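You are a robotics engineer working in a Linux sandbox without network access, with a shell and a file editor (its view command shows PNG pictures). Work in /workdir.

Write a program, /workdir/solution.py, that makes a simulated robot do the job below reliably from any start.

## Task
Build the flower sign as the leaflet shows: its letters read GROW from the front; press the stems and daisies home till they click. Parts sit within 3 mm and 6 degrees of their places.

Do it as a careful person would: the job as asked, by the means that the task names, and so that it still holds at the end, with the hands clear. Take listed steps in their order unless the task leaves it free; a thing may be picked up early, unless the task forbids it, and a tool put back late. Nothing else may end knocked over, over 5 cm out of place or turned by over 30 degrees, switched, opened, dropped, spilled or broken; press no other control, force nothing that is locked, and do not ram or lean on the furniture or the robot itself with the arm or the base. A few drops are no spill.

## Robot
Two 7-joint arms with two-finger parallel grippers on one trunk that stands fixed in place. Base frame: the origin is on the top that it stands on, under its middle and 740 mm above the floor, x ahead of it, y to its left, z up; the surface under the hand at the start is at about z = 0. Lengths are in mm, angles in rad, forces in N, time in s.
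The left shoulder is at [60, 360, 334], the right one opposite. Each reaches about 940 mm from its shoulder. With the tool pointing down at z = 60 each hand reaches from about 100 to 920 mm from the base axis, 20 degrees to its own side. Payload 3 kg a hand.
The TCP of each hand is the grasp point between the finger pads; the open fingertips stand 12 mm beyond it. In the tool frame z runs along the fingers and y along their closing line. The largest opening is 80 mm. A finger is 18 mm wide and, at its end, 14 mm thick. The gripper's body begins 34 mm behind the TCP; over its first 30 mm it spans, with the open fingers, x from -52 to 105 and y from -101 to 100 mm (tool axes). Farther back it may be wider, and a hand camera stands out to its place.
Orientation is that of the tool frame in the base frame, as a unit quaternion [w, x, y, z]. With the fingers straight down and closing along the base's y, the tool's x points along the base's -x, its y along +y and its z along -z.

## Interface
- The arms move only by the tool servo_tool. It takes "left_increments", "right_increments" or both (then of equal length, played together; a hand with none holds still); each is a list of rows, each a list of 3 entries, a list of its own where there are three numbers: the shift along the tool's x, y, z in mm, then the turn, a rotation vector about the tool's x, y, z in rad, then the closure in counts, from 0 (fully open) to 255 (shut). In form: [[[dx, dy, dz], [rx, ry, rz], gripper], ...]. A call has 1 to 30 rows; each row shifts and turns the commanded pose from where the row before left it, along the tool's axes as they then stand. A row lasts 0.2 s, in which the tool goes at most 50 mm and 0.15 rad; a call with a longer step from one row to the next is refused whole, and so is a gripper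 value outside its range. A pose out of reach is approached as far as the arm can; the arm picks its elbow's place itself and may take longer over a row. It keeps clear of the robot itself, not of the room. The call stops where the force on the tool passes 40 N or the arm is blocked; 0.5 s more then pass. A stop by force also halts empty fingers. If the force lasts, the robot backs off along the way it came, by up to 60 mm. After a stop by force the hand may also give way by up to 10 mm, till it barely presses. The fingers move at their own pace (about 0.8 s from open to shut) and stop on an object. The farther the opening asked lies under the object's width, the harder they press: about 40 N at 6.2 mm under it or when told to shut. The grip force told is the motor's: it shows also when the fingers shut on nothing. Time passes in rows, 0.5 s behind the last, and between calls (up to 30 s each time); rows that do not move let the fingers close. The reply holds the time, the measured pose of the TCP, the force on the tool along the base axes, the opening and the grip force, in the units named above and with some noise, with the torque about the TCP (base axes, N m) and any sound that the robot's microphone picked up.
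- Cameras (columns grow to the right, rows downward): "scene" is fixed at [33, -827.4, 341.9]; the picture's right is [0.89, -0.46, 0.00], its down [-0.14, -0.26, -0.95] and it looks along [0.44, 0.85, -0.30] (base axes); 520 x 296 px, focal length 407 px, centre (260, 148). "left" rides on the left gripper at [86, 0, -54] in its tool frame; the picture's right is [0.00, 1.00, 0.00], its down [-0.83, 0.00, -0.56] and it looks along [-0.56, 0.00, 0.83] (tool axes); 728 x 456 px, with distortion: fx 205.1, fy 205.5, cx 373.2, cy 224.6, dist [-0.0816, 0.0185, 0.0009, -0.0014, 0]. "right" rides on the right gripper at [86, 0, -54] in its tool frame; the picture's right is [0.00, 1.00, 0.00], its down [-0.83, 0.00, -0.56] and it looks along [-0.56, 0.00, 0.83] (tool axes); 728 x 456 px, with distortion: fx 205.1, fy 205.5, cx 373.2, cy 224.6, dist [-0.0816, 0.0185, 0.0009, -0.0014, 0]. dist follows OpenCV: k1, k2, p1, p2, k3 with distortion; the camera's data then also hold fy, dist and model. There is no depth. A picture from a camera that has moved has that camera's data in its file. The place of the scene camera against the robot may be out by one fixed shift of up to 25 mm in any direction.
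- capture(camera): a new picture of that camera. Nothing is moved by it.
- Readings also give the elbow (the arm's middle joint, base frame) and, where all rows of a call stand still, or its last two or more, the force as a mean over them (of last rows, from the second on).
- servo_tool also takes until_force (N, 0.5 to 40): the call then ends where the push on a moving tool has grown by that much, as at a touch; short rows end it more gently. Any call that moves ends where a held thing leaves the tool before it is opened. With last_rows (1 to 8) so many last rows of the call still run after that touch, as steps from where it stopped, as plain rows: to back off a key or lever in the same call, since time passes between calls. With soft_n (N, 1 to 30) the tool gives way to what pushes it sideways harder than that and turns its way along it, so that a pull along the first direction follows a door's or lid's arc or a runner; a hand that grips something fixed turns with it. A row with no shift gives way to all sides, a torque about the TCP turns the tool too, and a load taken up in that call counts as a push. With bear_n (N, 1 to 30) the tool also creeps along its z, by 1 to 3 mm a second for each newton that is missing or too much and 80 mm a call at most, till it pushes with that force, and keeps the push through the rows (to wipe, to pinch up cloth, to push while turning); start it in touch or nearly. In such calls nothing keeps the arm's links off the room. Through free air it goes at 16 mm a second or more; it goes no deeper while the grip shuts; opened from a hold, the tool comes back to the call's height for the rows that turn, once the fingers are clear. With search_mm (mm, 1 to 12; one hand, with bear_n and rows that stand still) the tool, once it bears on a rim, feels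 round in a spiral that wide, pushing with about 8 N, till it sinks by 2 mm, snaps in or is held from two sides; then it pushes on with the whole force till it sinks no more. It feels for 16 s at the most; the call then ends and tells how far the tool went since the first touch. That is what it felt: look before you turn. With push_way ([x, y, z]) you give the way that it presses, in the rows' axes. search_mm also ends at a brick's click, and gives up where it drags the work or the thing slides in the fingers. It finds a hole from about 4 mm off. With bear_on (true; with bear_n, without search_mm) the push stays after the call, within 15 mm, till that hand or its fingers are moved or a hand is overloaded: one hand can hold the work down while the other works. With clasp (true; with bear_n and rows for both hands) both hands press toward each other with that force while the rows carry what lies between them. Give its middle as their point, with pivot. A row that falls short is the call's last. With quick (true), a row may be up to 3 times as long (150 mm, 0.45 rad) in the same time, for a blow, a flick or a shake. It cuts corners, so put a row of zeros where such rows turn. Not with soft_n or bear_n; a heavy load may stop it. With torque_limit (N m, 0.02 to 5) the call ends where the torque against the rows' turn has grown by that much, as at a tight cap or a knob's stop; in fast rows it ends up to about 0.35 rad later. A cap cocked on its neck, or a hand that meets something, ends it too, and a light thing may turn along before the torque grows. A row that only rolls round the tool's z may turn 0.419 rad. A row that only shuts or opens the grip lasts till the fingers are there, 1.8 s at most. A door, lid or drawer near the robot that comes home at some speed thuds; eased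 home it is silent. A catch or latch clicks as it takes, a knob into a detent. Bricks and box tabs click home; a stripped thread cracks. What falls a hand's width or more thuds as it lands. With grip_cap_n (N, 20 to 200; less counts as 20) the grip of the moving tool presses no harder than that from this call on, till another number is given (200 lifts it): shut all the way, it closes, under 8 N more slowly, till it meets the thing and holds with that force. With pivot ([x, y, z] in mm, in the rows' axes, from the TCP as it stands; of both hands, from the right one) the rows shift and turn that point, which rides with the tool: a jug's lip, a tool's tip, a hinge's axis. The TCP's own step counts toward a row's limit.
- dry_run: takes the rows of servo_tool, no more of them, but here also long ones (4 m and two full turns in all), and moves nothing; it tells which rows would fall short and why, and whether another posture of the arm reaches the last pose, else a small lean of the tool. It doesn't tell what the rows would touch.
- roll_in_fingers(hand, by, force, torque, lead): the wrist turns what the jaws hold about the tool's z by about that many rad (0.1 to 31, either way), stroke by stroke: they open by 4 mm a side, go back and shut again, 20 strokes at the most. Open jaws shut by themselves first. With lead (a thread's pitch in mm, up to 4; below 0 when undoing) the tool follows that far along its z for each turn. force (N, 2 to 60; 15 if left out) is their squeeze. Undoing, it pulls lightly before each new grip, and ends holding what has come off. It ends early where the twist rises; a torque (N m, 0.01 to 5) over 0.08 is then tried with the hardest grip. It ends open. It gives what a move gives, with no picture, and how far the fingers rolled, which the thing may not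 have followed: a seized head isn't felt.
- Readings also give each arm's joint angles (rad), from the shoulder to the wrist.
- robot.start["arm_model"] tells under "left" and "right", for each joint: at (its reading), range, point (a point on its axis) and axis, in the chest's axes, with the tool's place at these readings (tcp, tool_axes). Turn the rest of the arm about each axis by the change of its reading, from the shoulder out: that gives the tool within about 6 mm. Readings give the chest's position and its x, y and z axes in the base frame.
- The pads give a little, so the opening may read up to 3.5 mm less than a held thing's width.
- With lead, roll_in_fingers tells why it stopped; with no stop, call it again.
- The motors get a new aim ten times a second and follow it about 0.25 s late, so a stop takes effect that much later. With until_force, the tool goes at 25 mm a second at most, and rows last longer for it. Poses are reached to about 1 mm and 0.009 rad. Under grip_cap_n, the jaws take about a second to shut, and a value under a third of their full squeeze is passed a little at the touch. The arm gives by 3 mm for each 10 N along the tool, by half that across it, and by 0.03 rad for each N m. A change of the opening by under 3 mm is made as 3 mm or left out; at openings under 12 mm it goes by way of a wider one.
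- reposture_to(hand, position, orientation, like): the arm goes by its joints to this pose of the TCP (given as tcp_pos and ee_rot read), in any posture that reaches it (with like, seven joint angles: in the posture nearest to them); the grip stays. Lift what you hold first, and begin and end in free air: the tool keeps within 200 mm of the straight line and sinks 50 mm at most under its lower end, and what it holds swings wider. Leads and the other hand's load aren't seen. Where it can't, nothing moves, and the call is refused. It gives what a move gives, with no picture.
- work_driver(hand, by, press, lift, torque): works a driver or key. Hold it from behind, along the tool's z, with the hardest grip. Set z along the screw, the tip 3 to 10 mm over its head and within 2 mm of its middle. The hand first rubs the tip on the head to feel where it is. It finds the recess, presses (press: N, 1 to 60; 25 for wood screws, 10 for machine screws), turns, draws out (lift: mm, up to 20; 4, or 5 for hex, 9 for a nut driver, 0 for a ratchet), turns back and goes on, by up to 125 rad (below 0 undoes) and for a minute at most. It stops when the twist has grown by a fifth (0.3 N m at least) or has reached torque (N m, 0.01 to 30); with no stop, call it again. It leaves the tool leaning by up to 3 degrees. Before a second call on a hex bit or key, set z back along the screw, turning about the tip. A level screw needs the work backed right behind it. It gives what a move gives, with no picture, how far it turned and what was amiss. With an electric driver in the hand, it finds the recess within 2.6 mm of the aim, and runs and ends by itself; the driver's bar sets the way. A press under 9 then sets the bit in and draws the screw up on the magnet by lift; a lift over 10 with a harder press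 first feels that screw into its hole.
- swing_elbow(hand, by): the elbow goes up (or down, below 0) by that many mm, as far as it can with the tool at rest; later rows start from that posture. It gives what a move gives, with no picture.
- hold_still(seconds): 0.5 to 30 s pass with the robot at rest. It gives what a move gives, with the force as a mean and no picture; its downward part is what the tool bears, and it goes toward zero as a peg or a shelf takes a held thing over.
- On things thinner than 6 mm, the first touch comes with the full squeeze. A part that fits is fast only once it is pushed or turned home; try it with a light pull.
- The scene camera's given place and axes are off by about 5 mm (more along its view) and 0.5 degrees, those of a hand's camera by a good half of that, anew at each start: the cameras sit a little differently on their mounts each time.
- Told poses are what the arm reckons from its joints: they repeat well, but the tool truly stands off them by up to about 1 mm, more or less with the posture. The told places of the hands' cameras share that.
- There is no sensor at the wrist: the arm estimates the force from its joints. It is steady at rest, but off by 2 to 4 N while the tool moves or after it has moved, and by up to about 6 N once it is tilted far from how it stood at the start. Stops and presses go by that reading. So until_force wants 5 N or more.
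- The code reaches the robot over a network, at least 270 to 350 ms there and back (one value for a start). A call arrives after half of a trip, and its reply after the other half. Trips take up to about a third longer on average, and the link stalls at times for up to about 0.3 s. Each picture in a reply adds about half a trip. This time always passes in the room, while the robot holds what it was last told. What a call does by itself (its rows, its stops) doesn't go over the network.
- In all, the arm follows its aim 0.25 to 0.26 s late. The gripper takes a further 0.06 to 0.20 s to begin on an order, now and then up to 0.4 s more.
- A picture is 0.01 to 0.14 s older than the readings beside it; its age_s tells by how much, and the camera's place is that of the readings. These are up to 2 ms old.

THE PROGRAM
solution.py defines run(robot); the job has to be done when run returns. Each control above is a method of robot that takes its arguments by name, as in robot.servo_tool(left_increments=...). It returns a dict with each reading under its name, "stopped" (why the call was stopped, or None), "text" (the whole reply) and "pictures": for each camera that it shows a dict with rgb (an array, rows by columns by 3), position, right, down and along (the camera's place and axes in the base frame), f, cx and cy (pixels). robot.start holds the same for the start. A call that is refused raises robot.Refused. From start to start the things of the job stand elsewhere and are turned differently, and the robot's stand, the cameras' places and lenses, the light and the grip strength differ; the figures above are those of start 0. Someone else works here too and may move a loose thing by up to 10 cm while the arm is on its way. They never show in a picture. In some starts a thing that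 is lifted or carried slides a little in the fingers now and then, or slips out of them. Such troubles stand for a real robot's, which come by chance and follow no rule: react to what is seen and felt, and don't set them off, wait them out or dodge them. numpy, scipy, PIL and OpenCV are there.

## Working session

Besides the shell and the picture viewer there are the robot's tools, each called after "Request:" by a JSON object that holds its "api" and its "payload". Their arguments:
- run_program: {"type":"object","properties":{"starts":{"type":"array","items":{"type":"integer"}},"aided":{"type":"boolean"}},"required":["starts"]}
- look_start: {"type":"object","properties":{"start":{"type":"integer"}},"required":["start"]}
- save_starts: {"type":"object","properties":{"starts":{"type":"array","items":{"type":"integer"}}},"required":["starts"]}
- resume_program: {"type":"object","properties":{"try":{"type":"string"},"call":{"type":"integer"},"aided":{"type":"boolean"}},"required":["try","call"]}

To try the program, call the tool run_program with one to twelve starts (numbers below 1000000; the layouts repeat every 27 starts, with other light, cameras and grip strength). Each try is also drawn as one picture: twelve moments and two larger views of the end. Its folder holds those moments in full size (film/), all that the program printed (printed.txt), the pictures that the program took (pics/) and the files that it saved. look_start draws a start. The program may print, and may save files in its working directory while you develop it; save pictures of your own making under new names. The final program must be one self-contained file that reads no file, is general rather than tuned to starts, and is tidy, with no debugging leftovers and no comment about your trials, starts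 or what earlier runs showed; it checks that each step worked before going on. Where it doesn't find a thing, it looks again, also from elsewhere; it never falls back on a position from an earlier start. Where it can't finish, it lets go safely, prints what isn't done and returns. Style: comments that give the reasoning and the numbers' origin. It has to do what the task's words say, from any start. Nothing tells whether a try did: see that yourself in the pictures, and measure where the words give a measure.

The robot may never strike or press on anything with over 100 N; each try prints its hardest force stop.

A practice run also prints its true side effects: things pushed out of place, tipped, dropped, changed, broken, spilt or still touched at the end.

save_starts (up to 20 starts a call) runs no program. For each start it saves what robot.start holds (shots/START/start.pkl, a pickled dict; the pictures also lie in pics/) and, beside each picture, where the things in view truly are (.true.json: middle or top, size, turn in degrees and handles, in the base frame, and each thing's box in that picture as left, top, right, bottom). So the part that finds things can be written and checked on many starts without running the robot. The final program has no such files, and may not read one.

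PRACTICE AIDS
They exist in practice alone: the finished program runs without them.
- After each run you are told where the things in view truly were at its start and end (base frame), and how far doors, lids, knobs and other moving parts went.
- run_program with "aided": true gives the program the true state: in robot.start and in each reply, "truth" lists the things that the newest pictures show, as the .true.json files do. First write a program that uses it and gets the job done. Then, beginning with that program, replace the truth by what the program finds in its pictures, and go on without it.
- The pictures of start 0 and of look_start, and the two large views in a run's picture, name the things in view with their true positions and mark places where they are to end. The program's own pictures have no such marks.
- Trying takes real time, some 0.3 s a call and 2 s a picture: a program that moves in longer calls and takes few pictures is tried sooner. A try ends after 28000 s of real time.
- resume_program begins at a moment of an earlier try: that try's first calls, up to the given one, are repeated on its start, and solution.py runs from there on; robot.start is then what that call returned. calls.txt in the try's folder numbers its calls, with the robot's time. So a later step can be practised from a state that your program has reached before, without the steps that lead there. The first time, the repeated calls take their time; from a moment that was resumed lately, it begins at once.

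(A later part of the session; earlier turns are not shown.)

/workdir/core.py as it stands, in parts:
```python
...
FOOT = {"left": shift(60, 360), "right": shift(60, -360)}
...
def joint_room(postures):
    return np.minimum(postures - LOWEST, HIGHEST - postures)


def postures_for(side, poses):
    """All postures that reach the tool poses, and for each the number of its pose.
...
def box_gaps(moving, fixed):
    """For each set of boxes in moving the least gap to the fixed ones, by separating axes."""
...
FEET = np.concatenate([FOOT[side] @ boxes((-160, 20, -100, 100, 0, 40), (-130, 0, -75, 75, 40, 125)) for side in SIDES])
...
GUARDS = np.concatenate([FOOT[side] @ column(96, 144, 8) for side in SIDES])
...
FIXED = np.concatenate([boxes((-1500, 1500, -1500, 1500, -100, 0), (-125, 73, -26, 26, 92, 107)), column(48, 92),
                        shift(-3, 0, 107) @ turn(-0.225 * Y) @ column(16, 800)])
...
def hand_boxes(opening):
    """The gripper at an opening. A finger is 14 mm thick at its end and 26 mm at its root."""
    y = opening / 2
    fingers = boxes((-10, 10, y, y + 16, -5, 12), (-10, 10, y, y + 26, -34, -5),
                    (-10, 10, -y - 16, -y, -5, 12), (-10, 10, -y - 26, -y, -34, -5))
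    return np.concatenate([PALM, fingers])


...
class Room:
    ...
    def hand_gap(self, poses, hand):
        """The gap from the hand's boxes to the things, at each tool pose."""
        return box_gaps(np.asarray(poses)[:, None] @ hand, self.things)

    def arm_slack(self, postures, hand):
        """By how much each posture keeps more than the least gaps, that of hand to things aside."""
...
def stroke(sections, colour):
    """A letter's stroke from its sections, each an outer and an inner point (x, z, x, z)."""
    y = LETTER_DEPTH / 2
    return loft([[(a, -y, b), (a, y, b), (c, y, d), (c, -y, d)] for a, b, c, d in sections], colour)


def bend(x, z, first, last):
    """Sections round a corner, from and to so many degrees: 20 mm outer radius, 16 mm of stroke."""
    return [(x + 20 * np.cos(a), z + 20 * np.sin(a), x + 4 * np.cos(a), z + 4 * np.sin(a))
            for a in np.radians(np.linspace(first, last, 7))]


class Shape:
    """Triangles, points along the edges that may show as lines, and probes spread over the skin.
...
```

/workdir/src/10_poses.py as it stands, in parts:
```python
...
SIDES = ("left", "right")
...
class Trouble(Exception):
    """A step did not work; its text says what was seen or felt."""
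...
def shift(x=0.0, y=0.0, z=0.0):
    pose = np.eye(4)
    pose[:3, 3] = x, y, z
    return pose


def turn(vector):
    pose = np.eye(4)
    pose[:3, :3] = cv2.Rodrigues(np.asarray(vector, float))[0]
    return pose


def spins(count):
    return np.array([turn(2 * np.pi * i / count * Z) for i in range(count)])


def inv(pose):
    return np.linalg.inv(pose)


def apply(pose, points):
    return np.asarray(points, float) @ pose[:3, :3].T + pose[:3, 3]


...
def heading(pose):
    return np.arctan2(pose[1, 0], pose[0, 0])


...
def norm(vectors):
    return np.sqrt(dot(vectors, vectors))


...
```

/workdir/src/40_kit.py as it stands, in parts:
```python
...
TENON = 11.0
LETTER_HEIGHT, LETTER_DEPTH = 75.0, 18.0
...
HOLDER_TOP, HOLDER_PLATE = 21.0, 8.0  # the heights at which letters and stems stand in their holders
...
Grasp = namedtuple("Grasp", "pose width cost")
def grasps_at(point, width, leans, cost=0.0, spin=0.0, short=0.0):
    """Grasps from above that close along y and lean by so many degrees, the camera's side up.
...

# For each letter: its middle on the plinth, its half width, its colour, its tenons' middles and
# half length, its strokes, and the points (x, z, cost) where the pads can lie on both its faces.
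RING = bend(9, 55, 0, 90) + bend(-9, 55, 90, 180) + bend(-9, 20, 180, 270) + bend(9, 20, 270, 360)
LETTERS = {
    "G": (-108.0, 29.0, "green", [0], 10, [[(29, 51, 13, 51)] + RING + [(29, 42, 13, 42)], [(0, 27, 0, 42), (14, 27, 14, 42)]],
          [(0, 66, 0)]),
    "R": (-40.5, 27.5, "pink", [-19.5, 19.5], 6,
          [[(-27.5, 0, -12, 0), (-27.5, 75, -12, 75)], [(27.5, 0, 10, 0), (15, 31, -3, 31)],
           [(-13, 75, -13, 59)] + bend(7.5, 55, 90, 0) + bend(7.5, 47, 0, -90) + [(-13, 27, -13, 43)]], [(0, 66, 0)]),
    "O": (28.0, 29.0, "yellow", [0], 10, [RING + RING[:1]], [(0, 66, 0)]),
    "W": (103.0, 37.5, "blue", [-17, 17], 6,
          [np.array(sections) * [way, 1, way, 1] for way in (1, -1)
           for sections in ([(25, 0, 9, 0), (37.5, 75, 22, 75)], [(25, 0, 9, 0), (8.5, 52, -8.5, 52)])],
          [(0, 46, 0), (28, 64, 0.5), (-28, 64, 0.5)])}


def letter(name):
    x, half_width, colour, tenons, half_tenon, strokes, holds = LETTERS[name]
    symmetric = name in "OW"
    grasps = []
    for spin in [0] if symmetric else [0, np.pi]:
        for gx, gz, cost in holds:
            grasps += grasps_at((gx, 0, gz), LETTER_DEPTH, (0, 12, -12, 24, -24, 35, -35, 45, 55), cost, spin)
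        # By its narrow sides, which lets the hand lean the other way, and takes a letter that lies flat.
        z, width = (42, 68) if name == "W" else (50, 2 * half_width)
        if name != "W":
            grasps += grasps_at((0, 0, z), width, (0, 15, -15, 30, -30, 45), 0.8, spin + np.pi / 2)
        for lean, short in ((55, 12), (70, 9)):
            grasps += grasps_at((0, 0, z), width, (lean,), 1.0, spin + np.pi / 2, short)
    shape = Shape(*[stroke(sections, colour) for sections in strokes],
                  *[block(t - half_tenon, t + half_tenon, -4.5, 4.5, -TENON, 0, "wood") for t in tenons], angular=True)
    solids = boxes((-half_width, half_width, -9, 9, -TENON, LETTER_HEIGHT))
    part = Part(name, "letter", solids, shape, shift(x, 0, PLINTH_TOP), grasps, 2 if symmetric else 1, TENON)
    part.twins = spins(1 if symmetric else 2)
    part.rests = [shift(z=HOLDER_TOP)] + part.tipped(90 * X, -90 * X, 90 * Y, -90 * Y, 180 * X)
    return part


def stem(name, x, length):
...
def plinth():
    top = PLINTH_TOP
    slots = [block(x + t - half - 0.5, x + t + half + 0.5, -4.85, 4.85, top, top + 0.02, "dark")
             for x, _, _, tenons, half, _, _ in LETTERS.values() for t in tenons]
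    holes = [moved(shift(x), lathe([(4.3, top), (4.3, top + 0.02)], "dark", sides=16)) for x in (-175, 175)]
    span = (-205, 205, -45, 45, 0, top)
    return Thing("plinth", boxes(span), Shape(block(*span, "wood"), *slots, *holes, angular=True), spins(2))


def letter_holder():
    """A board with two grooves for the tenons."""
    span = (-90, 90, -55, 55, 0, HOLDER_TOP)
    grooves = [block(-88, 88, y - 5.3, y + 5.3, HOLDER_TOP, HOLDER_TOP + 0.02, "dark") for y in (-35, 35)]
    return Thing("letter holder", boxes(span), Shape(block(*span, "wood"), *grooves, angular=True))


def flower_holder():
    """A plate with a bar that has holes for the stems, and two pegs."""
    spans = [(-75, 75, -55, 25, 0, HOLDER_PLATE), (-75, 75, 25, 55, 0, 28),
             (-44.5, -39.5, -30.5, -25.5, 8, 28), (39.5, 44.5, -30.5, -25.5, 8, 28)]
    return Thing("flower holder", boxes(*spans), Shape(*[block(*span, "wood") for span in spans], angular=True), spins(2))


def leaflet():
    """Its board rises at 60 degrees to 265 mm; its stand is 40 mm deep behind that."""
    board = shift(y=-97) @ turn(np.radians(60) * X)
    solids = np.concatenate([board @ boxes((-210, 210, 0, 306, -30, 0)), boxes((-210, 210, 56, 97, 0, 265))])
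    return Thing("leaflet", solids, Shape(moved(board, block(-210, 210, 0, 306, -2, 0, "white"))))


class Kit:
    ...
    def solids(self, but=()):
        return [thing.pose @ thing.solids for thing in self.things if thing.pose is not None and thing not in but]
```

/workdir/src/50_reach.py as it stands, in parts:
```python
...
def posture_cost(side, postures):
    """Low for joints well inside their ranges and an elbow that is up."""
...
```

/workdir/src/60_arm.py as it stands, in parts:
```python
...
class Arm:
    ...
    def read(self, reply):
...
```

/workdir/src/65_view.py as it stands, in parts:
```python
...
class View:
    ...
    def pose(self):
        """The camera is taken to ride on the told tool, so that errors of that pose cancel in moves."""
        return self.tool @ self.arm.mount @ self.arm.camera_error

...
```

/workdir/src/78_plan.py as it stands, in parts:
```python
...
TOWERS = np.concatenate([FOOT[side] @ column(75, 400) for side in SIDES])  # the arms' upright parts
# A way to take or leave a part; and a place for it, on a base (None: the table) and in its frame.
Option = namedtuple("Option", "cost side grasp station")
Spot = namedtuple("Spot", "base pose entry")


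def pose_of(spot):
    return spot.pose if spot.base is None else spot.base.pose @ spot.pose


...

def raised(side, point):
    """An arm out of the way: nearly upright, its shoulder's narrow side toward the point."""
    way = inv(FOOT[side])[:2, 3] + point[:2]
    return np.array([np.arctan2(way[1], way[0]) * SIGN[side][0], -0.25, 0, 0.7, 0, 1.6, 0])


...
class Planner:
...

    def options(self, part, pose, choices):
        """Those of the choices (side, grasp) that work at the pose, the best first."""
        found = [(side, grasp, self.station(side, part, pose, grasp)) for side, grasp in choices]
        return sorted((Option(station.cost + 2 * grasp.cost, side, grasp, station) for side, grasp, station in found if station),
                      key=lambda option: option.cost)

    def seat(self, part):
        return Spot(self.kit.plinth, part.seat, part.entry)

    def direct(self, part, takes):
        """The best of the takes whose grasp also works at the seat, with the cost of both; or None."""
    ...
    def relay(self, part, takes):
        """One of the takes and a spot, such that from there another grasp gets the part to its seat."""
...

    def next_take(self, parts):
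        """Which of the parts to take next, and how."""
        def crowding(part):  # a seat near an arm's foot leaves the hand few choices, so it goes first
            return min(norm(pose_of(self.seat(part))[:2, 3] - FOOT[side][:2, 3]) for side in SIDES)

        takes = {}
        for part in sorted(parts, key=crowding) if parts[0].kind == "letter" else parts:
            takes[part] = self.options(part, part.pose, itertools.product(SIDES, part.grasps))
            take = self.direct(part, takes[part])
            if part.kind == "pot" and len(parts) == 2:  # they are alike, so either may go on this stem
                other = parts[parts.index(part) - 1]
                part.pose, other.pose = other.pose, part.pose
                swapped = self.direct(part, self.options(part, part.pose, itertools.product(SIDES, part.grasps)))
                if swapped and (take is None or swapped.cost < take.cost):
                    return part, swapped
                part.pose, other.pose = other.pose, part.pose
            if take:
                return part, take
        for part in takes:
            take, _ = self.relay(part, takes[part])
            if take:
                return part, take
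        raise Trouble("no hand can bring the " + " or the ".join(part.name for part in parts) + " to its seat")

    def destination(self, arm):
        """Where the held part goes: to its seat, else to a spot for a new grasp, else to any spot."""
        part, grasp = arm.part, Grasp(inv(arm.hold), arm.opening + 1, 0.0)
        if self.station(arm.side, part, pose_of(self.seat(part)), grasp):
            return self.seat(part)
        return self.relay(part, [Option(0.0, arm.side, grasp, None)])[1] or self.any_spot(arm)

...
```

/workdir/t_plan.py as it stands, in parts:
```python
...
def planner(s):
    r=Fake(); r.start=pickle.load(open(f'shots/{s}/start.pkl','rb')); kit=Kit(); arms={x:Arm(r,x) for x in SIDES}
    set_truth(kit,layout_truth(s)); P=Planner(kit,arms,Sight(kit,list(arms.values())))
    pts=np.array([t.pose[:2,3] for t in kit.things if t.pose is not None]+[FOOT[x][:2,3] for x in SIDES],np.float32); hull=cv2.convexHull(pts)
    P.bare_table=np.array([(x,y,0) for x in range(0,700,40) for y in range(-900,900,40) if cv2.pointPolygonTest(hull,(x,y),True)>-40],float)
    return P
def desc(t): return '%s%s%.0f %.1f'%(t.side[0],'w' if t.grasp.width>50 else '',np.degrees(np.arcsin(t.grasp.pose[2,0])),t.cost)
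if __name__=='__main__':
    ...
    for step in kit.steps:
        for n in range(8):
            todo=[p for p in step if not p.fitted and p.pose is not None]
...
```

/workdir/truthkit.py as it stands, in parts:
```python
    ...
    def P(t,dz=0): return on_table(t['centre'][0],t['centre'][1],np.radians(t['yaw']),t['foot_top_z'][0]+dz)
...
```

```bash
cd /workdir; cat > t28.py <<'E'
from t_plan import *
def d2(t):
    g=t.grasp.pose; return '%s%s%.0f%s%s:%.1f'%(t.side[0],'w' if t.grasp.width>50 else '',np.degrees(np.arcsin(g[2,0])),"'" if g[1,1]+g[0,1]<0 else '','' if abs(g[0,3])<1 else '@',t.cost)
for a in sys.argv[1:]:
    s,names=a.split(':'); P=planner(int(s)); kit=P.kit
    print(s,'plinth',kit.plinth.pose[:2,3],'%.0f'%np.degrees(heading(kit.plinth.pose)),'holder',kit.letter_holder.pose[:2,3],'%.0f'%np.degrees(heading(kit.letter_holder.pose)),'leaflet',kit.leaflet.pose[:2,3],'%.0f'%np.degrees(heading(kit.leaflet.pose)))
    for part in kit.letters:
        if part.name not in names: continue
        ch=list(itertools.product(SIDES,part.grasps)); seat=pose_of(P.seat(part))
        print('  ',part.name,part.pose[:2,3],'take',' '.join(map(d2,P.options(part,part.pose,ch))))
        print('      seat',seat[:2,3],'%.0f from foot'%min(norm(seat[:2,3]-FOOT[x][:2,3]) for x in SIDES),'leave',' '.join(map(d2,P.options(part,seat,ch))))
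E
OMP_NUM_THREADS=1 python3 t28.py 3:GR 4:W 7:R 9:G 12:R 18:GR 20:GR 25:GR
```

```text
3 plinth [209. 137.] -96 holder [283. 484.] -84 leaflet [552. 293.] -93
   G [323. 439.] take r-24:0.9 r-12:1.0 l24:1.0 r-35:1.0 l12:1.1 l-12':1.1 r45':1.2 r24':1.2 r35':1.3 r55':1.4 l55':1.4 l0':1.5 l-12:1.6 r12':1.6 l12':1.6 l0:1.6 l-24:1.8 l24':1.9
      seat [220.29 244.41] 198 from foot leave r45:0.9 r35:1.0 r-35':1.0 l55:1.1 r-24':1.2 l45:1.3 r24:1.3 r55:1.4 rw0:1.8 rw-15:2.1 rw30':2.2 rw15:2.3 rw-30:2.3 rw45':2.5 lw45':2.6 l-35':2.6 rw15':2.8 lw30':2.8 l35:2.8 lw55':2.9 lw-30:3.0 lw70':3.1 rw55':3.1 rw70':3.5 lw0:4.1
   R [253. 433.] take lw-30:2.8 lw0:3.5
      seat [213.23 177.28] 238 from foot leave r0':0.1 r0:0.2 r-12':0.3 r12':0.3 r12:0.3 r-12:0.4 r24':0.5 r-24:0.6 r24:0.6 r-24':0.7 r35:0.7 r-35':0.7 l45:0.8 r45:0.9 l55:0.9 l35:0.9 l-35':0.9 l24:1.1 l-24':1.2 r35':1.4 l-12:1.4 l12':1.4 r55:1.5 r-35:1.5 l0':1.7 l0:1.7 rw0':1.7 rw0:1.7 rw15':1.9 rw15:1.9 rw-15':2.0 rw-15:2.0 rw30':2.2 rw-30:2.2 rw45':2.4 lw45':2.4 lw30':2.5 lw-30:2.6 rw30:2.7 lw55':2.8 rw55':3.0 lw70':3.1 rw-30':3.3 rw70':3.3 lw0:3.4 lw0':3.4 lw15:3.7 lw-15':3.7
4 plinth [251. 256.] 103 holder [308. 610.] -107 leaflet [533. 375.] -96
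   W [354. 642.] take l0:0.3 l0@:1.1 l0@:1.1 l12@:1.2 l12@:1.2 l-12@:1.3 l-12@:1.3 l24@:1.4 l24@:1.4 l-24@:1.4 l-24@:1.4 l35@:1.6 l-35@:1.6 l45@:1.8 l35@:1.8 l-35@:1.8 l55@:2.0
      seat [227.83 356.36] 168 from foot leave lw55':3.0 lw70':3.9
7 plinth [294. 155.] 73 holder [252. 503.] -69 leaflet [538. 170.] -85
   R [236. 445.] take lw-30:2.9 lw0:4.2
      seat [282.16 116.27] 330 from foot leave r0:0.0 r0':0.2 r12:0.2 r-12:0.2 r12':0.3 r-12':0.4 r24:0.5 l12':0.5 l0':0.5 l24':0.5 l0:0.5 r-24:0.5 l-24:0.6 r-24':0.6 l-12:0.6 l35':0.6 r35:0.7 r35':0.7 l-35:0.7 l45':0.7 r-35:0.7 l-12':0.7 r24':0.7 l12:0.7 r-35':0.8 l55':0.8 r45:0.9 r45':0.9 l24:1.0 r55:1.1 l35:1.2 l-35':1.2 l45:1.3 l-24':1.4 l55:1.4 rw0:1.7 r55':1.7 rw0':1.7 rw15:1.9 rw15':1.9 rw-15:1.9 rw-15':2.0 lw15:2.0 lw-15':2.1 lw0:2.1 lw30:2.1 rw30:2.1 rw30':2.1 lw-30':2.1 lw0':2.2 rw-30':2.2 lw45:2.3 rw45:2.4 rw-30:2.4 rw45':2.4 lw-15:2.7 lw30':2.7 lw15':2.7 lw-30:2.7 lw55:2.9 rw55':2.9 rw55:2.9 lw45':3.0 rw70':3.2 lw70':4.2 lw55':4.3
9 plinth [178. 192.] 4 holder [355. 394.] -83 leaflet [557. 221.] -85
   G [396. 350.] take l0:0.4 l0':0.4 l12':0.5 r0:0.6 l12:0.6 l24':0.6 l-12':0.6 r-12:0.6 l-12:0.6 l35':0.7 l24:0.7 r-24:0.8 l-24:0.8 r-35:0.9 l45':1.0 r35':1.0 l-35:1.0 r12':1.0 r0':1.1 r24':1.2 r45':1.3
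      seat [ 70.26 184.47] 176 from foot leave rw0':1.8 rw-15':2.0 rw-30':2.3 rw30:2.3 lw45:2.7 rw45:2.8 lw55:3.6 lw30:3.9
12 plinth [276. 252.] -95 holder [155. 649.] -71 leaflet [520. 374.] -81
   R [138. 593.] take l24':0.9 l12':1.3 l-12':1.4 l12:1.4 l0':1.5 l0:1.5 l-12:1.6 lw-30:2.8 lw15:3.2 lw-15':3.3 lw0':3.3 lw0:3.4 lw30:4.0 lw-30':4.0 lw45:4.6
      seat [279.53 292.35] 230 from foot leave r0':0.4 r0:0.5 r-12':0.5 r-24':0.6 r12':0.6 r12:0.7 r24:0.7 r-12:0.8 r45:0.9 r24':1.0 r-35':1.1 r-24:1.1 r55:1.1 r35:1.1 l55:1.2 l45:1.3 l12':1.8 l0':1.8 l0:1.9 l-12:1.9 rw0:1.9 l24':2.0 l-24:2.1 rw15':2.1 rw15:2.1 rw-15:2.2 rw30':2.4 rw0':2.4 lw45':2.4 rw-30:2.5 lw30':2.5 lw-30:2.5 l35':2.7 rw45':2.7 l-35:2.9 lw15:3.3 lw0:3.4 lw55':3.4 rw55':3.9 lw0':3.9
18 plinth [247. 269.] -93 holder [275. 617.] -96 leaflet [544. 388.] -87
   G [305. 564.] take l24:0.5 l12:0.5 l-12':0.6 l0:0.6 l0':0.6 l24':1.0 l-12:1.0 l-24:1.0 l12':1.1 l35':1.2 l-35:1.2 l45':1.4 l55':1.8
      seat [252.65 376.85] 193 from foot leave rw-15:2.4 lw45':2.6 rw30':2.6 rw-30:2.7 rw0:2.8 lw30':2.9 lw55':2.9 lw-30:2.9 rw15':3.3 lw0:4.3
   R [235. 573.] take l24':0.7 l12':0.8 l-12:0.9 l12:1.1 l-12':1.2 l24:1.7 l0:1.7 l-24':1.7 l0':1.7 lw-30:2.5 lw15':2.6 lw-15:2.9 lw-15':3.0 lw15:3.0 lw-30':3.1 lw30:3.1 lw45:3.4 lw0:3.5 lw0':3.6 lw55:4.3 lw70:6.3
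      seat [249.12 309.44] 196 from foot leave rw0:2.0 rw-15:2.2 rw30':2.4 rw-30:2.5 rw15:2.5 lw45':2.6 rw45':2.7 lw30':2.8 lw55':2.9 lw-30:2.9 rw55':3.3 lw0:4.2
20 plinth [226. 262.] -90 holder [225. 651.] -75 leaflet [541. 354.] -88
   G [271. 613.] take l12:0.5 l24:0.5 l0:0.5 l-12':0.5 l0':0.5 l-12:0.9 l12':0.9 l-24:1.2 l24':1.2 l-35:1.2 l35':1.3 l55':1.5 l45':1.6
      seat [226. 370.] 166 from foot leave rw-15:2.4 rw-30:2.7 rw30':2.7 lw45':2.8 rw45':3.0 lw55':3.0 lw70':3.7
   R [204. 596.] take l24':0.7 l12':0.9 l-12:0.9 l12:1.2 l-24':1.2 l24:1.2 l-12':1.2 l35:1.6 l-35':1.6 l0:1.7 l0':1.7 l45:2.0 l55:2.2 lw-30:2.4 lw15':2.6 lw-15:2.7 lw15:2.9 lw-15':2.9 lw0':3.0 lw0:3.2 lw30:3.2 lw-30':3.3 lw45:4.1 lw55:4.5 lw70:5.2
      seat [226.  302.5] 176 from foot leave rw-15:2.2 rw0:2.3 rw-30:2.5 rw30':2.5 rw45':2.7 lw45':2.7 lw55':3.0 rw55':3.3 lw70':3.6 rw70':4.3
25 plinth [216. 244.] -104 holder [235. 645.] -78 leaflet [566. 385.] -96
   G [279. 604.] take l12:0.5 l24:0.5 l0:0.5 l-12':0.5 l0':0.5 l-12:0.9 l12':0.9 l-24:1.2 l24':1.2 l-35:1.2 l35':1.3 l45':1.6 l55':1.6
      seat [242.13 348.79] 182 from foot leave rw-15:2.3 rw0:2.3 rw30':2.4 rw-30:2.5 lw45':2.6 rw45':2.7 lw55':2.9 rw55':3.3 lw70':3.5 lw30':3.8 rw70':4.1
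   R [211. 591.] take l24':0.7 l12':0.9 l-12:0.9 l12:1.2 l-24':1.2 l24:1.2 l-12':1.2 l0':1.4 l0:1.6 l35:1.8 l-35':1.8 l55:2.3 l45:2.3 lw-30:2.4 lw15':2.6 lw-15:2.6 lw15:2.9 lw-15':2.9 lw30:3.1 lw-30':3.2 lw0':3.2 lw0:3.5 lw45:3.9 lw55:4.3 lw70:5.3
      seat [225.8 283.3] 183 from foot leave rw0:1.9 rw-15:2.1 rw30':2.3 rw-30:2.4 rw45':2.5 lw45':2.6 rw15:2.9 lw55':2.9 lw30':3.0 lw70':3.1 rw55':3.1 rw70':3.5
```

```bash
cd /workdir; python3 - <<'E'
p='src/40_kit.py'; s=open(p).read()
old=s[s.index("# For each letter: its middle"):s.index("    shape = Shape(*[stroke(sections, colour)")]
new='''# For each letter: its middle on the plinth, its half width, its colour, its tenons' middles and
# half length, and its strokes.
RING = bend(9, 55, 0, 90) + bend(-9, 55, 90, 180) + bend(-9, 20, 180, 270) + bend(9, 20, 270, 360)
LETTERS = {
    "G": (-108.0, 29.0, "green", [0], 10, [[(29, 51, 13, 51)] + RING + [(29, 42, 13, 42)], [(0, 27, 0, 42), (14, 27, 14, 42)]]),
    "R": (-40.5, 27.5, "pink", [-19.5, 19.5], 6,
          [[(-27.5, 0, -12, 0), (-27.5, 75, -12, 75)], [(27.5, 0, 10, 0), (15, 31, -3, 31)],
           [(-13, 75, -13, 59)] + bend(7.5, 55, 90, 0) + bend(7.5, 47, 0, -90) + [(-13, 27, -13, 43)]]),
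    "O": (28.0, 29.0, "yellow", [0], 10, [RING + RING[:1]]),
    "W": (103.0, 37.5, "blue", [-17, 17], 6,
          [np.array(sections) * [way, 1, way, 1] for way in (1, -1)
           for sections in ([(25, 0, 9, 0), (37.5, 75, 22, 75)], [(25, 0, 9, 0), (8.5, 52, -8.5, 52)])])}


def letter(name):
    x, half_width, colour, tenons, half_tenon, strokes = LETTERS[name]
    symmetric = name in "OW"
    # The pads lie on its faces at the top or at a shoulder, or else on its narrow sides, which
    # lets the hand lean the other way and takes a letter that lies flat.
    top, shoulder, waist, width = (46, (29, 0, 65), 42, 68) if name == "W" else (66, (19, 0, 60), 50, 2 * half_width)
    grasps = []
    for spin in [0] if symmetric else [0, np.pi]:
        grasps += grasps_at((0, 0, top), LETTER_DEPTH, (0, 12, -12, 24, -24, 35, -35, 45, 55), 0.0, spin)
        grasps += grasps_at(apply(turn(spin * Z), shoulder), LETTER_DEPTH, (0, 15, 30, 45, 60, 75, 90), 0.4, spin)
        grasps += grasps_at(apply(turn((spin + np.pi) * Z), shoulder), LETTER_DEPTH, (0, -15, -30, -45), 0.4, spin)
        grasps += grasps_at((0, 0, waist), width, () if name == "W" else (0, 15, -15, 30, -30, 45), 0.8, spin + np.pi / 2)
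        for lean, short in ((55, 12), (70, 9)):
            grasps += grasps_at((0, 0, waist), width, (lean,), 1.0, spin + np.pi / 2, short)
'''
s=s.replace(old,new); open(p,'w').write(s)
p='src/78_plan.py'; s=open(p).read()
old=s[s.index("    def next_take"):s.index("    def destination")]
new='''    def take(self, part, relays):
        """The best way to take a part toward its seat, or None."""
        takes = self.options(part, part.pose, itertools.product(SIDES, part.grasps))
        return self.direct(part, takes) or (self.relay(part, takes)[0] if relays else None)

    def order(self, parts, relays, dead_ends):
        """Parts and their takes, in an order in which none shuts out a later one; or None."""
        if not parts:
            return []
        if frozenset(parts) not in dead_ends:
            for part in parts:
                take, pose = self.take(part, relays), part.pose
                if take:
                    part.fitted = True
                    rest = self.order([other for other in parts if other is not part], relays, dead_ends)
                    part.fitted, part.pose = False, pose
                    if rest is not None:
                        return [(part, take)] + rest
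        dead_ends.add(frozenset(parts))
        return None

    def next_take(self, parts):
        """Which of the parts to take next, and how."""
        # A seat near an arm's foot leaves the hand few choices, so it is tried first.
        parts = sorted(parts, key=lambda part: min(norm(pose_of(self.seat(part))[:2, 3] - FOOT[side][:2, 3]) for side in SIDES))
        poses = [part.pose for part in parts]
        # The pots are alike, so either may go on either stem.
        shares = [poses, poses[::-1]] if parts == self.kit.pots or parts[::-1] == self.kit.pots else [poses]
        for relays in (False, True):
            plans = []
            for share in shares:
                for part, pose in zip(parts, share):
                    part.pose = pose
                plans.append((self.order(parts, relays, set()), share))
            if any(plan for plan, _ in plans):
                plan, share = min(plans, key=lambda pair: sum(take.cost for _, take in pair[0]) if pair[0] else np.inf)
                for part, pose in zip(parts, share):
                    part.pose = pose
                return plan[0]
        raise Trouble("no way was found to bring the " + " and the ".join(part.name for part in parts) + " into place")

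'''
s=s.replace(old,new); open(p,'w').write(s)
p='t_plan.py'; s=open(p).read()
s=s.replace("def desc(t): return '%s%s%.0f %.1f'%(t.side[0],'w' if t.grasp.width>50 else '',np.degrees(np.arcsin(t.grasp.pose[2,0])),t.cost)","def desc(t): return '%s%s%.0f%s %.1f'%(t.side[0],'w' if t.grasp.width>50 else '',np.degrees(np.arcsin(t.grasp.pose[2,0])),'@' if abs(t.grasp.pose[0,3])>9 else '',t.cost)")
open(p,'w').write(s)
E
export OMP_NUM_THREADS=1; (python3 t_plan.py 3,4,7,8,9,12 > o1.txt 2>&1 & python3 t_plan.py 15,17,18,20,25,0 > o2.txt 2>&1; wait); cat o1.txt o2.txt
```

```text
Traceback (most recent call last):
  File "/workdir/t_plan.py", line 14, in <module>
    P=planner(s); kit=P.kit; t0=time.time(); out=[]
  File "/workdir/t_plan.py", line 6, in planner
    r=Fake(); r.start=pickle.load(open(f'shots/{s}/start.pkl','rb')); kit=Kit(); arms={x:Arm(r,x) for x in SIDES}
                                                                          ~~~^^
  File "<string>", line 593, in __init__
  File "<string>", line 564, in plinth
ValueError: not enough values to unpack (expected 7, got 6)
Traceback (most recent call last):
  File "/workdir/t_plan.py", line 14, in <module>
    P=planner(s); kit=P.kit; t0=time.time(); out=[]
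  File "/workdir/t_plan.py", line 6, in planner
    r=Fake(); r.start=pickle.load(open(f'shots/{s}/start.pkl','rb')); kit=Kit(); arms={x:Arm(r,x) for x in SIDES}
                                                                          ~~~^^
  File "<string>", line 593, in __init__
  File "<string>", line 564, in plinth
ValueError: not enough values to unpack (expected 7, got 6)
```

```bash
cd /workdir; sed -i 's/for x, _, _, tenons, half, _, _ in LETTERS/for x, _, _, tenons, half, _ in LETTERS/' src/40_kit.py
export OMP_NUM_THREADS=1; (python3 t_plan.py 3,4,7,8,9,12 > o1.txt 2>&1 & python3 t_plan.py 15,17,18,20,25,0 > o2.txt 2>&1; wait); cat o1.txt o2.txt
```

```text
3 R lw-30 3.8 | W l0 1.2 | G l-30@ 4.4 | O l24 1.6 | l r0 0.8 | s l0 0.2 | pl l45 2.9 | ps l45 1.9 | w r0 0.7 | p r0 0.8 18s 
4 W l75@ 4.0 | O l45 1.9 | R l35 1.4 | G l0 1.3 | s l60 2.2 | l l0 0.3 | ps l45 2.2 | pl r45 1.7 | w l0 0.8 11s ['purple daisy']
7 W l30@ 2.4 | O l45 1.8 | R l60@ 4.0 | G l0 1.8 | pl r30 1.2 | w r0 0.6 7s ['flower holder', 'long stem', 'short stem', 'pot for the short stem', 'purple daisy']
8 R lw-15 2.6 | O l30@ 2.2 | G l15@ 2.8 | W l12 0.7 | l r30 1.3 | s r30 1.0 | pl r60 3.1 | ps r45 1.7 | w r30 1.8 | p r15 1.3 10s 
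9 W l15@ 1.9 | G rw0 2.5 | R r45 2.8 | O r-12 1.3 | l r15 0.8 | s r0 0.4 | pl l60 3.0 | ps l45 1.5 | w r0 0.8 | p r0 0.6 27s 
12 R l24 3.0 | G l45 3.0 | O l24 1.6 | W l-24 1.0 | l r-15 1.1 | s r0 0.1 | pl l45 2.0 | ps r45 1.5 | w l30 1.8 | p r0 0.5 17s 
15 G l0 2.5 | R l45 3.3 | O l35 1.5 | W l24 1.0 | l r-15 1.2 | s r0 0.1 | **['pot for the long stem']** | **['white daisy', 'purple daisy']** 9s ['pot for the short stem']
17 O rw-15 3.1 | W l0 1.6 | G r0 0.4 | R r-12 1.5 | s l0 0.6 | l r0 0.2 | ps r0 0.1 RELAY | ps l0 0.3 RELAY | ps l45 2.5 | pl r45 2.9 | **['white daisy', 'purple daisy']** 25s 
18 R lw-30 3.8 | G l45@ 4.8 | O l35 1.9 | W l24 1.2 | l l30 1.5 | s r0 0.1 | pl l45 1.9 | w l30 1.8 | p r0 0.6 13s ['pot for the short stem']
20 **['G', 'R', 'O', 'W']** | l r30 1.7 | s r0 0.1 | pl l45 2.1 | w r30 2.0 39s ['pot for the short stem', 'purple daisy']
25 R l75@ 7.0 | G l60@ 4.8 | O l-35 2.1 | W l24 1.3 | l r15 1.4 | s r0 0.2 | pl l45 1.8 | ps l45 1.7 | w r-15 1.5 16s ['purple daisy']
0 G r0 0.4 | R r0 0.2 | W l0 0.8 | O r0 0.5 | l r15 0.8 | s l0 0.2 | pl r45 3.0 | ps l45 1.8 | w r0 1.1 | p l0 0.7 10s 
```

```bash
cd /workdir; OMP_NUM_THREADS=1 python3 t28.py 20:GR 25:GR | cut -c1-700
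```

```text
20 plinth [226. 262.] -90 holder [225. 651.] -75 leaflet [541. 354.] -88
   G [271. 613.] take l12:0.5 l24:0.5 l0:0.5 l-12':0.5 l0':0.5 l-12:0.9 l12':0.9 l15@:1.2 l0@:1.2 l-24:1.2 l0'@:1.2 l24':1.2 l-35:1.2 l35':1.3 l0@:1.4 l0'@:1.4 l-15'@:1.5 l55':1.5 l45':1.6 l15'@:1.9 l-15@:1.9 l-30@:2.2 l30'@:2.3 l-45@:2.4 l45'@:2.6 l90'@:3.0 l60'@:3.0 l75'@:3.1
      seat [226. 370.] 166 from foot leave rw-15:2.4 rw-30:2.7 rw30':2.7 lw45':2.8 rw45':3.0 lw55':3.0 lw70':3.7
   R [204. 596.] take l24':0.7 l12':0.9 l-12:0.9 l12:1.2 l-24':1.2 l24:1.2 l-12':1.2 l15'@:1.5 l35:1.6 l-35':1.6 l-15@:1.6 l0:1.7 l0':1.7 l0'@:1.7 l0@:1.8 l45:2.0 l-15'@:2.2 l15@:2.2 l55:2.2 l-30'@:2.4 lw-30:2.4 l30@:2.4 lw15':2.6 lw-15:2.7 lw15:2.9 lw-15':2.9 l-45'@:3.0 lw0':3.0 l45@:3.1 lw0:3.2 lw30:3.2 lw-30':3.3 l60@:3.6 lw45:4.1 lw55:4.5 l75@:5.0 lw70:5.2
      seat [226.  302.5] 176 from foot leave rw-15:2.2 rw0:2.3 l75@:2.3 rw-30:2.5 rw30':2.5 r45@:2.7 rw45':2.7 l60@:2.7 lw45':2.7 r-45'@:2.7 r60@:2.8 r75@:2.9 lw55':3.0 l45@:3.2 l-45'@:3.3 rw55':3.3 lw70':3.6 rw70':4.3
25 plinth [216. 244.] -104 holder [235. 645.] -78 leaflet [566. 385.] -96
   G [279. 604.] take l12:0.5 l24:0.5 l0:0.5 l-12':0.5 l0':0.5 l-12:0.9 l12':0.9 l-24:1.2 l24':1.2 l15@:1.2 l0@:1.2 l-35:1.2 l0'@:1.3 l35':1.3 l0@:1.4 l0'@:1.5 l-15'@:1.5 l45':1.6 l55':1.6 l-15@:1.9 l15'@:2.0 l-30@:2.1 l30'@:2.2 l-45@:2.4 l60'@:2.4 l45'@:2.5 l75'@:3.8
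      seat [242.13 348.79] 182 from foot leave rw-15:2.3 rw0:2.3 rw30':2.4 rw-30:2.5 lw45':2.6 rw45':2.7 lw55':2.9 l75'@:2.9 l90'@:3.0 l60'@:3.2 rw55':3.3 lw70':3.5 lw30':3.8 rw70':4.1
   R [211. 591.] take l24':0.7 l12':0.9 l-12:0.9 l12:1.2 l-24':1.2 l24:1.2 l-12':1.2 l0':1.4 l15'@:1.5 l0:1.6 l-15@:1.6 l0'@:1.7 l0@:1.8 l35:1.8 l-35':1.8 l15@:2.2 l-15'@:2.2 l55:2.3 l45:2.3 lw-30:2.4 lw15':2.6 l-30'@:2.6 l30@:2.6 lw-15:2.6 lw15:2.9 lw-15':2.9 lw30:3.1 lw-30':3.2 lw0':3.2 l-45'@:3.2 l45@:3.3 lw0:3.5 l60@:3.6 lw45:3.9 lw55:4.3 l75@:5.0 lw70:5.3
      seat [225.8 283.3] 183 from foot leave rw0:1.9 rw-15:2.1 rw30':2.3 rw-30:2.4 rw45':2.5 lw45':2.6 l75@:2.8 rw15:2.9 lw55':2.9 lw30':3.0 lw70':3.1 rw55':3.1 rw70':3.5
```

```bash
cd /workdir; python3 - <<'E'
p='src/78_plan.py'; s=open(p).read()
s=s.replace('''# A way to take or leave a part; and a place for it, on a base (None: the table) and in its frame.
Option = namedtuple("Option", "cost side grasp station")
Spot = namedtuple("Spot", "base pose entry")
''','''# A place for a part, in the frame of a base (None: the table), and how deep the part goes in there.
Spot = namedtuple("Spot", "base pose entry")
# A way to take or leave a part, and the spot that it is taken to. Costs under EASY are everyday work.
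Option = namedtuple("Option", "cost side grasp station spot", defaults=[None])
EASY = 3.3
''')
old=s[s.index("    def options"):]
new='''    def options(self, part, pose):
        """All arms and grasps that work at the pose, the best first."""
        found = [(side, grasp, self.station(side, part, pose, grasp)) for side in SIDES for grasp in part.grasps]
        return sorted((Option(station.cost + grasp.cost, side, grasp, station) for side, grasp, station in found if station),
                      key=lambda option: option.cost)

    def seat(self, part):
        return Spot(self.kit.plinth, part.seat, part.entry)

    def best_to(self, spot, part, options, limit=np.inf):
        """The best of the options whose grasp also works at the spot, with the cost of both; or None."""
        best = None
        for option in options:
            if option.cost + option.grasp.cost + 0.2 < limit:
                station = self.station(option.side, part, pose_of(spot), option.grasp)
                if station and option.cost + option.grasp.cost + station.cost < limit:
                    limit = option.cost + option.grasp.cost + station.cost
                    best = option._replace(cost=limit, spot=spot)
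        return best

    def spots(self, part, sides):
        """Free places where the part can be set down, those first that are handy for these arms."""
        kit = self.kit
        if part.kind == "letter":
            slots = [(kit.letter_holder, shift(x, y, HOLDER_TOP)) for x in (-47, 0, 47) for y in (-35, 35)]
            slots += [(kit.plinth, other.seat) for other in kit.letters if {part.name, other.name} == {"G", "O"}]  # same tenon
            spots = [Spot(base, pose @ twin, TENON) for base, pose in slots for twin in part.twins]
        elif part.kind == "stem":
            spots = [Spot(kit.flower_holder, shift(x, 40, HOLDER_PLATE), 20.0) for x in (-40, 40)]
        else:
            spots = [Spot(None, shift(*point), 0.0) for point in self.bare_table]
        rated = []
        for spot in spots:
            if spot.base is None or spot.base.pose is not None:
                pose = pose_of(spot)
                gap = box_gaps((pose @ part.solids)[None], np.concatenate([FEET, FIXED[1:], *self.sight.solids(part, spot.base)]))[0]
                if gap > (30 if spot.base is None else 8):
                    rated.append((sum(abs(norm(pose[:2, 3] - FOOT[side][:2, 3]) - 480) ** 2 for side in sides) - 500 * gap, spot))
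        return [spot for _, spot in sorted(rated, key=lambda pair: pair[0])]

    def relay(self, part, takes, limit=np.inf):
        """The best of the takes to a spot from which a new grasp gets the part to its seat; or None."""
        leaves, best = self.options(part, pose_of(self.seat(part))), None
        for spot in self.spots(part, (takes[0].side, leaves[0].side))[:40 // len(part.twins)] if takes and leaves else []:
            second = self.best_to(spot, part, leaves[:10], limit - 1)
            first = second and self.best_to(spot, part, takes[:10], limit - 1)
            if first:
                limit = max(first.cost, second.cost) + 1  # one more for the trouble
                best = first._replace(cost=limit)
                if limit < EASY + 1:
                    break
        return best

    def take(self, part):
        """The best way to take a part toward its seat, or None."""
        takes = self.options(part, part.pose)
        direct = self.best_to(self.seat(part), part, takes)
        if direct and direct.cost < EASY + 1:
            return direct
        return self.relay(part, takes, direct.cost if direct else np.inf) or direct

    def order(self, parts):
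        """The parts in an order in which none shuts out a later one, and the hardest is about easiest."""
        places = [part.pose for part in parts]

        @functools.cache
        def cost(part, place, later):
            for other in parts:
                other.fitted = other is not part and other not in dict(later)
            for other, its_place in later + ((part, place),):
                other.pose = places[its_place]
            take = self.take(part)
            return take.cost if take else np.inf

        def search(pending, limit):
            for i, (part, place) in enumerate(pending):
                later = pending[:i] + pending[i + 1:]
                rest = search(later, limit) if cost(part, place, later) < limit else None
                if rest is not None:
                    return [(part, place)] + rest
            return None if pending else []

        def crowding(pair):  # a seat near an arm's foot leaves the hand few choices, so it is tried first
            return min(norm(pose_of(self.seat(pair[0]))[:2, 3] - FOOT[side][:2, 3]) for side in SIDES)

        # The pots are alike, so either may go on either stem.
        shares = itertools.permutations(range(len(parts))) if parts[0].kind == "pot" else [range(len(parts))]
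        starts = [tuple(sorted(zip(parts, share), key=crowding)) for share in shares]
        found = next(filter(None, (search(start, limit) for limit in (EASY, 4.3, 5.5, 7, 20) for start in starts)), None)
        for part, place in found or starts[0]:
            part.fitted, part.pose = False, places[place]
        if not found:
            raise Trouble("no way was found to bring the " + " and the ".join(part.name for part in parts) + " into place")
        return [part for part, _ in found]

    def new_spot(self, arm, toward_seat):
        """Where the held part can go as it is held: its seat, a spot for a new grasp, or any spot."""
        part = arm.part
        held = [Option(0.0, arm.side, grasp_of(arm), None)]
        found = toward_seat and (self.best_to(self.seat(part), part, held) or self.relay(part, held))
        found = found or next(filter(None, (self.best_to(spot, part, held) for spot in self.spots(part, [arm.side]))), None)
        if not found:
            raise Trouble(f"there is no place where the {part.name} can be set down")
        return found.spot


'''
s=s.replace(old,new).replace('''def raised(side''','''def grasp_of(arm):
    return Grasp(inv(arm.hold), arm.opening + 1, 0.0)


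def raised(side''')
open(p,'w').write(s)
p='t_plan.py'; s=open(p).read()
old=s[s.index("        for n in range(8)"):s.index("    print(s,")]
new='''        todo=[p for p in step if p.pose is not None]
        if not todo: continue
        try: todo=P.order(todo)
        except Trouble as e: out.append('**%s**'%[p.name for p in todo])
        for part in todo:
            for n in range(3):
                take=P.take(part)
                if take is None: out.append('**%s**'%part.name); part.fitted=True; break
                part.pose=pose_of(take.spot); part.fitted=take.spot.pose is part.seat
                out.append(part.name[:1]+part.name[12:13]+' '+desc(take)+('' if part.fitted else ' RELAY'+(take.spot.base.name[0] if take.spot.base else '')))
                if part.fitted: break
'''
open(p,'w').write(s.replace(old,new))
E
export OMP_NUM_THREADS=1; (python3 t_plan.py 3,4,7,8,9,12,5,23 > o1.txt 2>&1 & python3 t_plan.py 15,17,18,20,25,24 > o2.txt 2>&1; wait); cat o1.txt o2.txt
```

```text
3 G r-12 2.6 RELAYp | G r35 1.6 | O l35 1.5 | W l12 1.0 | R l55 4.0 RELAYl | R r24 1.8 | l r0 0.8 | s l0 0.2 | pl l45 2.9 | ps l45 1.9 | w r0 0.7 | p r0 0.8 29s 
4 W l75@ 4.0 | O l45 1.9 | R l35 1.4 | G l0 1.3 | s l60 2.2 | l l0 0.3 | ps l45 2.2 | pl r45 1.7 | w l0 0.8 21s ['purple daisy']
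7 W l30@ 2.4 | O l45 1.8 | R l60@ 4.0 | G l0 1.8 | pl r30 1.2 | w r0 0.6 19s ['flower holder', 'long stem', 'short stem', 'pot for the short stem', 'purple daisy']
8 R lw-15 2.6 | O l30@ 2.2 | G l15@ 2.8 | W l0 0.5 | l r30 1.3 | s r30 1.0 | pl r60 3.1 | ps r45 1.7 | w r30 1.8 | p r15 1.3 10s 
9 G r0 2.9 RELAYp | G rw0 1.9 | R r45 2.8 | O r-12 1.3 | W l24 1.3 | l r15 0.8 | s r0 0.4 | pl l60 3.0 | ps l45 1.5 | w r0 0.8 | p r0 0.6 15s 
12 R l24 3.0 | G l45 3.0 | O l24 1.6 | W l-24 1.0 | l r-15 1.1 | s r0 0.1 | pl l45 1.9 | ps l45 1.8 | w l30 1.8 | p r0 0.5 21s 
5 W l0 0.9 | G r0 0.4 | O r0 0.9 | R r0 1.3 | s l0 0.7 | l r15 0.7 | ps r45 2.1 | pl r45 3.0 | **['white daisy', 'purple daisy']** | **white daisy** | p l0 0.6 13s 
23 G r0 0.5 | W l0 1.0 | R r0 0.6 | O r0 1.0 | l r30 1.4 | s l0 0.4 | **['pot for the long stem', 'pot for the short stem']** | **pot for the long stem** | ps l45 2.4 | w r15 1.0 | p l-15 1.6 19s 
15 G l0 2.5 | R l45 3.3 | O l35 1.5 | W l24 1.0 | l r-15 1.2 | s r0 0.1 | **['pot for the long stem']** | **pot for the long stem** | **['white daisy', 'purple daisy']** | **white daisy** | p r0 0.5 9s ['pot for the short stem']
17 O rw-15 3.1 | W l0 1.6 | G r0 0.4 | R r-12 1.5 | s l0 0.6 | l r0 0.2 | pl r0 3.3 RELAY | pl r45 2.3 | ps l0 3.1 RELAY | ps l45 2.1 | **['white daisy', 'purple daisy']** | **white daisy** | p l0 0.6 21s 
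18 G l0 3.9 RELAYp | G rw-15 2.9 | R l24 5.4 RELAYl | R l45@ 4.4 | O l35 1.9 | W l24 1.2 | l l30 1.5 | s r0 0.1 | pl l45 1.9 | w l30 1.8 | p r0 0.6 40s ['pot for the short stem']
20 G l0 3.9 RELAYp | G rw-15 2.9 | R l-45@ 5.4 | O l35 1.9 | W l24 1.2 | l r30 1.7 | s r0 0.1 | pl l45 2.1 | w r30 2.0 33s ['pot for the short stem', 'purple daisy']
25 G l60@ 4.8 | R l24 6.9 RELAYl | R l75@ 5.9 | O l-35 2.1 | W l24 1.3 | l r15 1.4 | s r0 0.2 | pl l45 1.8 | ps l45 1.7 | w r-15 1.5 40s ['purple daisy']
24 G r0 0.2 | W r0 0.4 | R r0 0.1 | O r0 0.1 | s r0 0.4 | l r0 0.5 | **['pot for the long stem', 'pot for the short stem']** | **pot for the long stem** | ps l45 1.4 | p l0 1.2 | w l0 0.6 13s 
```

```bash
cd /workdir; cat > t28.py <<'E'
from t_plan import *
def d2(t):
    g=t.grasp.pose; return '%s%s%.0f%s%s:%.1f'%(t.side[0],'w' if t.grasp.width>50 else '',np.degrees(np.arcsin(g[2,0])),"'" if g[1,1]+g[0,1]<0 else '','' if abs(g[0,3])<9 else '@',t.cost)
for a in sys.argv[1:]:
    s,n=a.split(':'); P=planner(int(s)); kit=P.kit; n=int(n)
    for p in sum(kit.steps[:n],[]): p.fitted=True
    print(s,'plinth',kit.plinth.pose[:2,3],'%.0f'%np.degrees(heading(kit.plinth.pose)),'fholder',kit.flower_holder.pose[:2,3],'%.0f'%np.degrees(heading(kit.flower_holder.pose)),'leaflet',kit.leaflet.pose[:2,3],'%.0f'%np.degrees(heading(kit.leaflet.pose)))
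    for part in kit.steps[n]:
        seat=pose_of(P.seat(part))
        if part.pose is not None:
            gaps={t.name:round(box_gaps((part.pose@part.solids)[None],t.pose@t.solids)[0]) for t in kit.things if t.pose is not None and t is not part}
            print('  ',part.name,part.pose[:3,3],'%.0f from foot'%min(norm(part.pose[:2,3]-FOOT[x][:2,3]) for x in SIDES),{k:v for k,v in gaps.items() if v<40},'take',' '.join(map(d2,P.options(part,part.pose))))
        print('      seat',seat[:2,3],'%.0f from foot'%min(norm(seat[:2,3]-FOOT[x][:2,3]) for x in SIDES),'leave',' '.join(map(d2,P.options(part,seat))))
E
OMP_NUM_THREADS=1 python3 t28.py 23:2 24:2 15:2 5:3 | cut -c1-400
```

```text
23 plinth [156.  12.] -88 fholder [ 244. -341.] -100 leaflet [509. -29.] -93
   pot for the long stem [  39. -175.    0.] 186 from foot {} take l0:0.4 l-15:0.5 l15:1.0 l30:1.3 r0:1.3 r-15:1.5 r30:1.9 r60:2.1 r15:2.2
      seat [149.89 186.89] 195 from foot leave 
   pot for the short stem [253.  31.   0.] 381 from foot {'plinth': 31} take r0:0.1 l0:0.1 l-15:0.3 r-15:0.3 r15:0.4 l15:0.4 l30:0.5 r30:0.5 l45:0.7 r45:0.7 l60:1.1 r60:1.3
      seat [ 162.11 -162.89] 222 from foot leave l45:1.7 l60:2.0
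24 plinth [400.  -1.] 91 fholder [342. 311.] 95 leaflet [212. -59.] 92
   pot for the long stem [179. 337.   0.] 121 from foot {} take 
      seat [ 403.05 -175.97] 389 from foot leave r45:0.9 r60:1.3 l45:1.4
   pot for the short stem [354. 468.   0.] 313 from foot {'purple daisy': 30} take l30:0.5 l15:0.5 l-15:0.5 l0:0.6 l45:0.7 l60:1.1
      seat [396.95 173.97] 385 from foot leave l45:0.7 l60:0.9 r45:1.2 r60:2.5
15 plinth [275. 258.] -92 fholder [359. -85.] -117 leaflet [476. 320.] -95
   pot for the long stem [155. 265.   0.] 134 from foot {} take 
      seat [281.11 432.89] 233 from foot leave l45:1.0 l60:1.3
      seat [268.89  83.11] 347 from foot leave l45:0.7 r45:0.8 l60:1.0 r60:1.0
5 plinth [240. -30.] -90 fholder [ 327. -402.] -89 leaflet [ 548. -158.] -94
   white daisy [ 157. -233.    0.] 160 from foot {'plinth': 15} take 
      seat [240. 145.] 280 from foot leave r0:0.0 r15:0.3 r-15:0.3 r30:0.5 l30:0.6 l15:0.7 l45:0.7 r45:0.7 l-15:0.7 l0:1.1
   purple daisy [341. -83.   0.] 395 from foot {'plinth': 25} take r0:0.4 l0:0.5 r15:0.6 r-15:0.7 l15:0.7 l-15:0.7 r30:0.9 l30:1.0
      seat [ 240. -205.] 238 from foot leave l0:0.1 l-15:0.3 l15:0.3 l30:0.5 r45:0.7 l45:0.7 r30:0.8 r15:1.2 r-15:1.7
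```

```bash
cd /workdir; cat > t29.py <<'E'
from t_plan import *
import t_plan
def dense(P,part,pose,point,width,margin,leans,short):
    for side in SIDES:
        room=P.room(side,but=[part],clear_of=pose[:3,3]); hand=hand_boxes(width+2*margin)
        for lean in leans:
            g=grasps_at(point,width,(lean,),short=short)[0]; works=pose@spins(72)@g.pose
            gap=room.hand_gap(works,hand); guard=box_gaps(works[:,None]@hand,GUARDS)
            ok=(gap>1)&(guard>2)
            if not ok.any(): continue
            q,n=postures_for(side,works[ok]); keep=joint_room(q).min(1)>.05; q,n=q[keep][::3],n[keep][::3]
            if not len(q): continue
            sl=room.arm_slack(q,hand); i=np.argmax(np.minimum(sl,gap[ok][n])); 
            if sl[i]>-8: print('     ',side,lean,'geo ok',ok.sum(),'best slack %.1f gap %.1f guard %.1f'%(sl[i],gap[ok][n[i]],guard[ok][n[i]]),'dir %.0f'%np.degrees(np.arctan2(works[ok][n[i]][1,0],works[ok][n[i]][0,0])),'pc %.1f'%posture_cost(side,q[i:i+1])[0])
for s,n,k,what in ((24,2,0,'take'),(15,2,0,'take'),(23,2,0,'leave'),(5,3,0,'take')):
    P=planner(s); kit=P.kit
    for p in sum(kit.steps[:n],[]): p.fitted=True
    part=kit.steps[n][k]; print(s,part.name,what)
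    dense(P,part,part.pose if what=='take' else pose_of(P.seat(part)),(0,0,24) if n==2 else (0,0,14),35 if n==2 else 46,5 if what=='take' else 3,(-38,-30,-22,-15,0,15,30,38,45,52,60,68,75),6)
E
OMP_NUM_THREADS=1 python3 t29.py
```

```text
24 pot for the long stem take
      left 60 geo ok 9 best slack 4.1 gap 5.0 guard 13.1 dir 159 pc 0.4
      right 60 geo ok 9 best slack 4.1 gap 5.0 guard 13.1 dir 159 pc 0.6
15 pot for the long stem take
      left -30 geo ok 1 best slack -4.2 gap 2.3 guard 4.8 dir -86 pc 1.4
      left 52 geo ok 1 best slack -6.2 gap 3.3 guard 2.8 dir 89 pc 1.2
      right -30 geo ok 1 best slack -4.2 gap 2.3 guard 4.8 dir -86 pc 1.2
      right 52 geo ok 1 best slack -6.2 gap 3.3 guard 2.8 dir 89 pc 1.0
23 pot for the long stem leave
      left 75 geo ok 1 best slack -4.9 gap 1.4 guard 4.1 dir -153 pc 0.7
      right 75 geo ok 1 best slack -4.9 gap 1.4 guard 4.1 dir -153 pc 0.6
5 white daisy take
      left 0 geo ok 2 best slack -0.7 gap 4.2 guard 8.3 dir 62 pc 0.2
      right 0 geo ok 2 best slack -0.7 gap 4.2 guard 8.3 dir 62 pc 0.9
```

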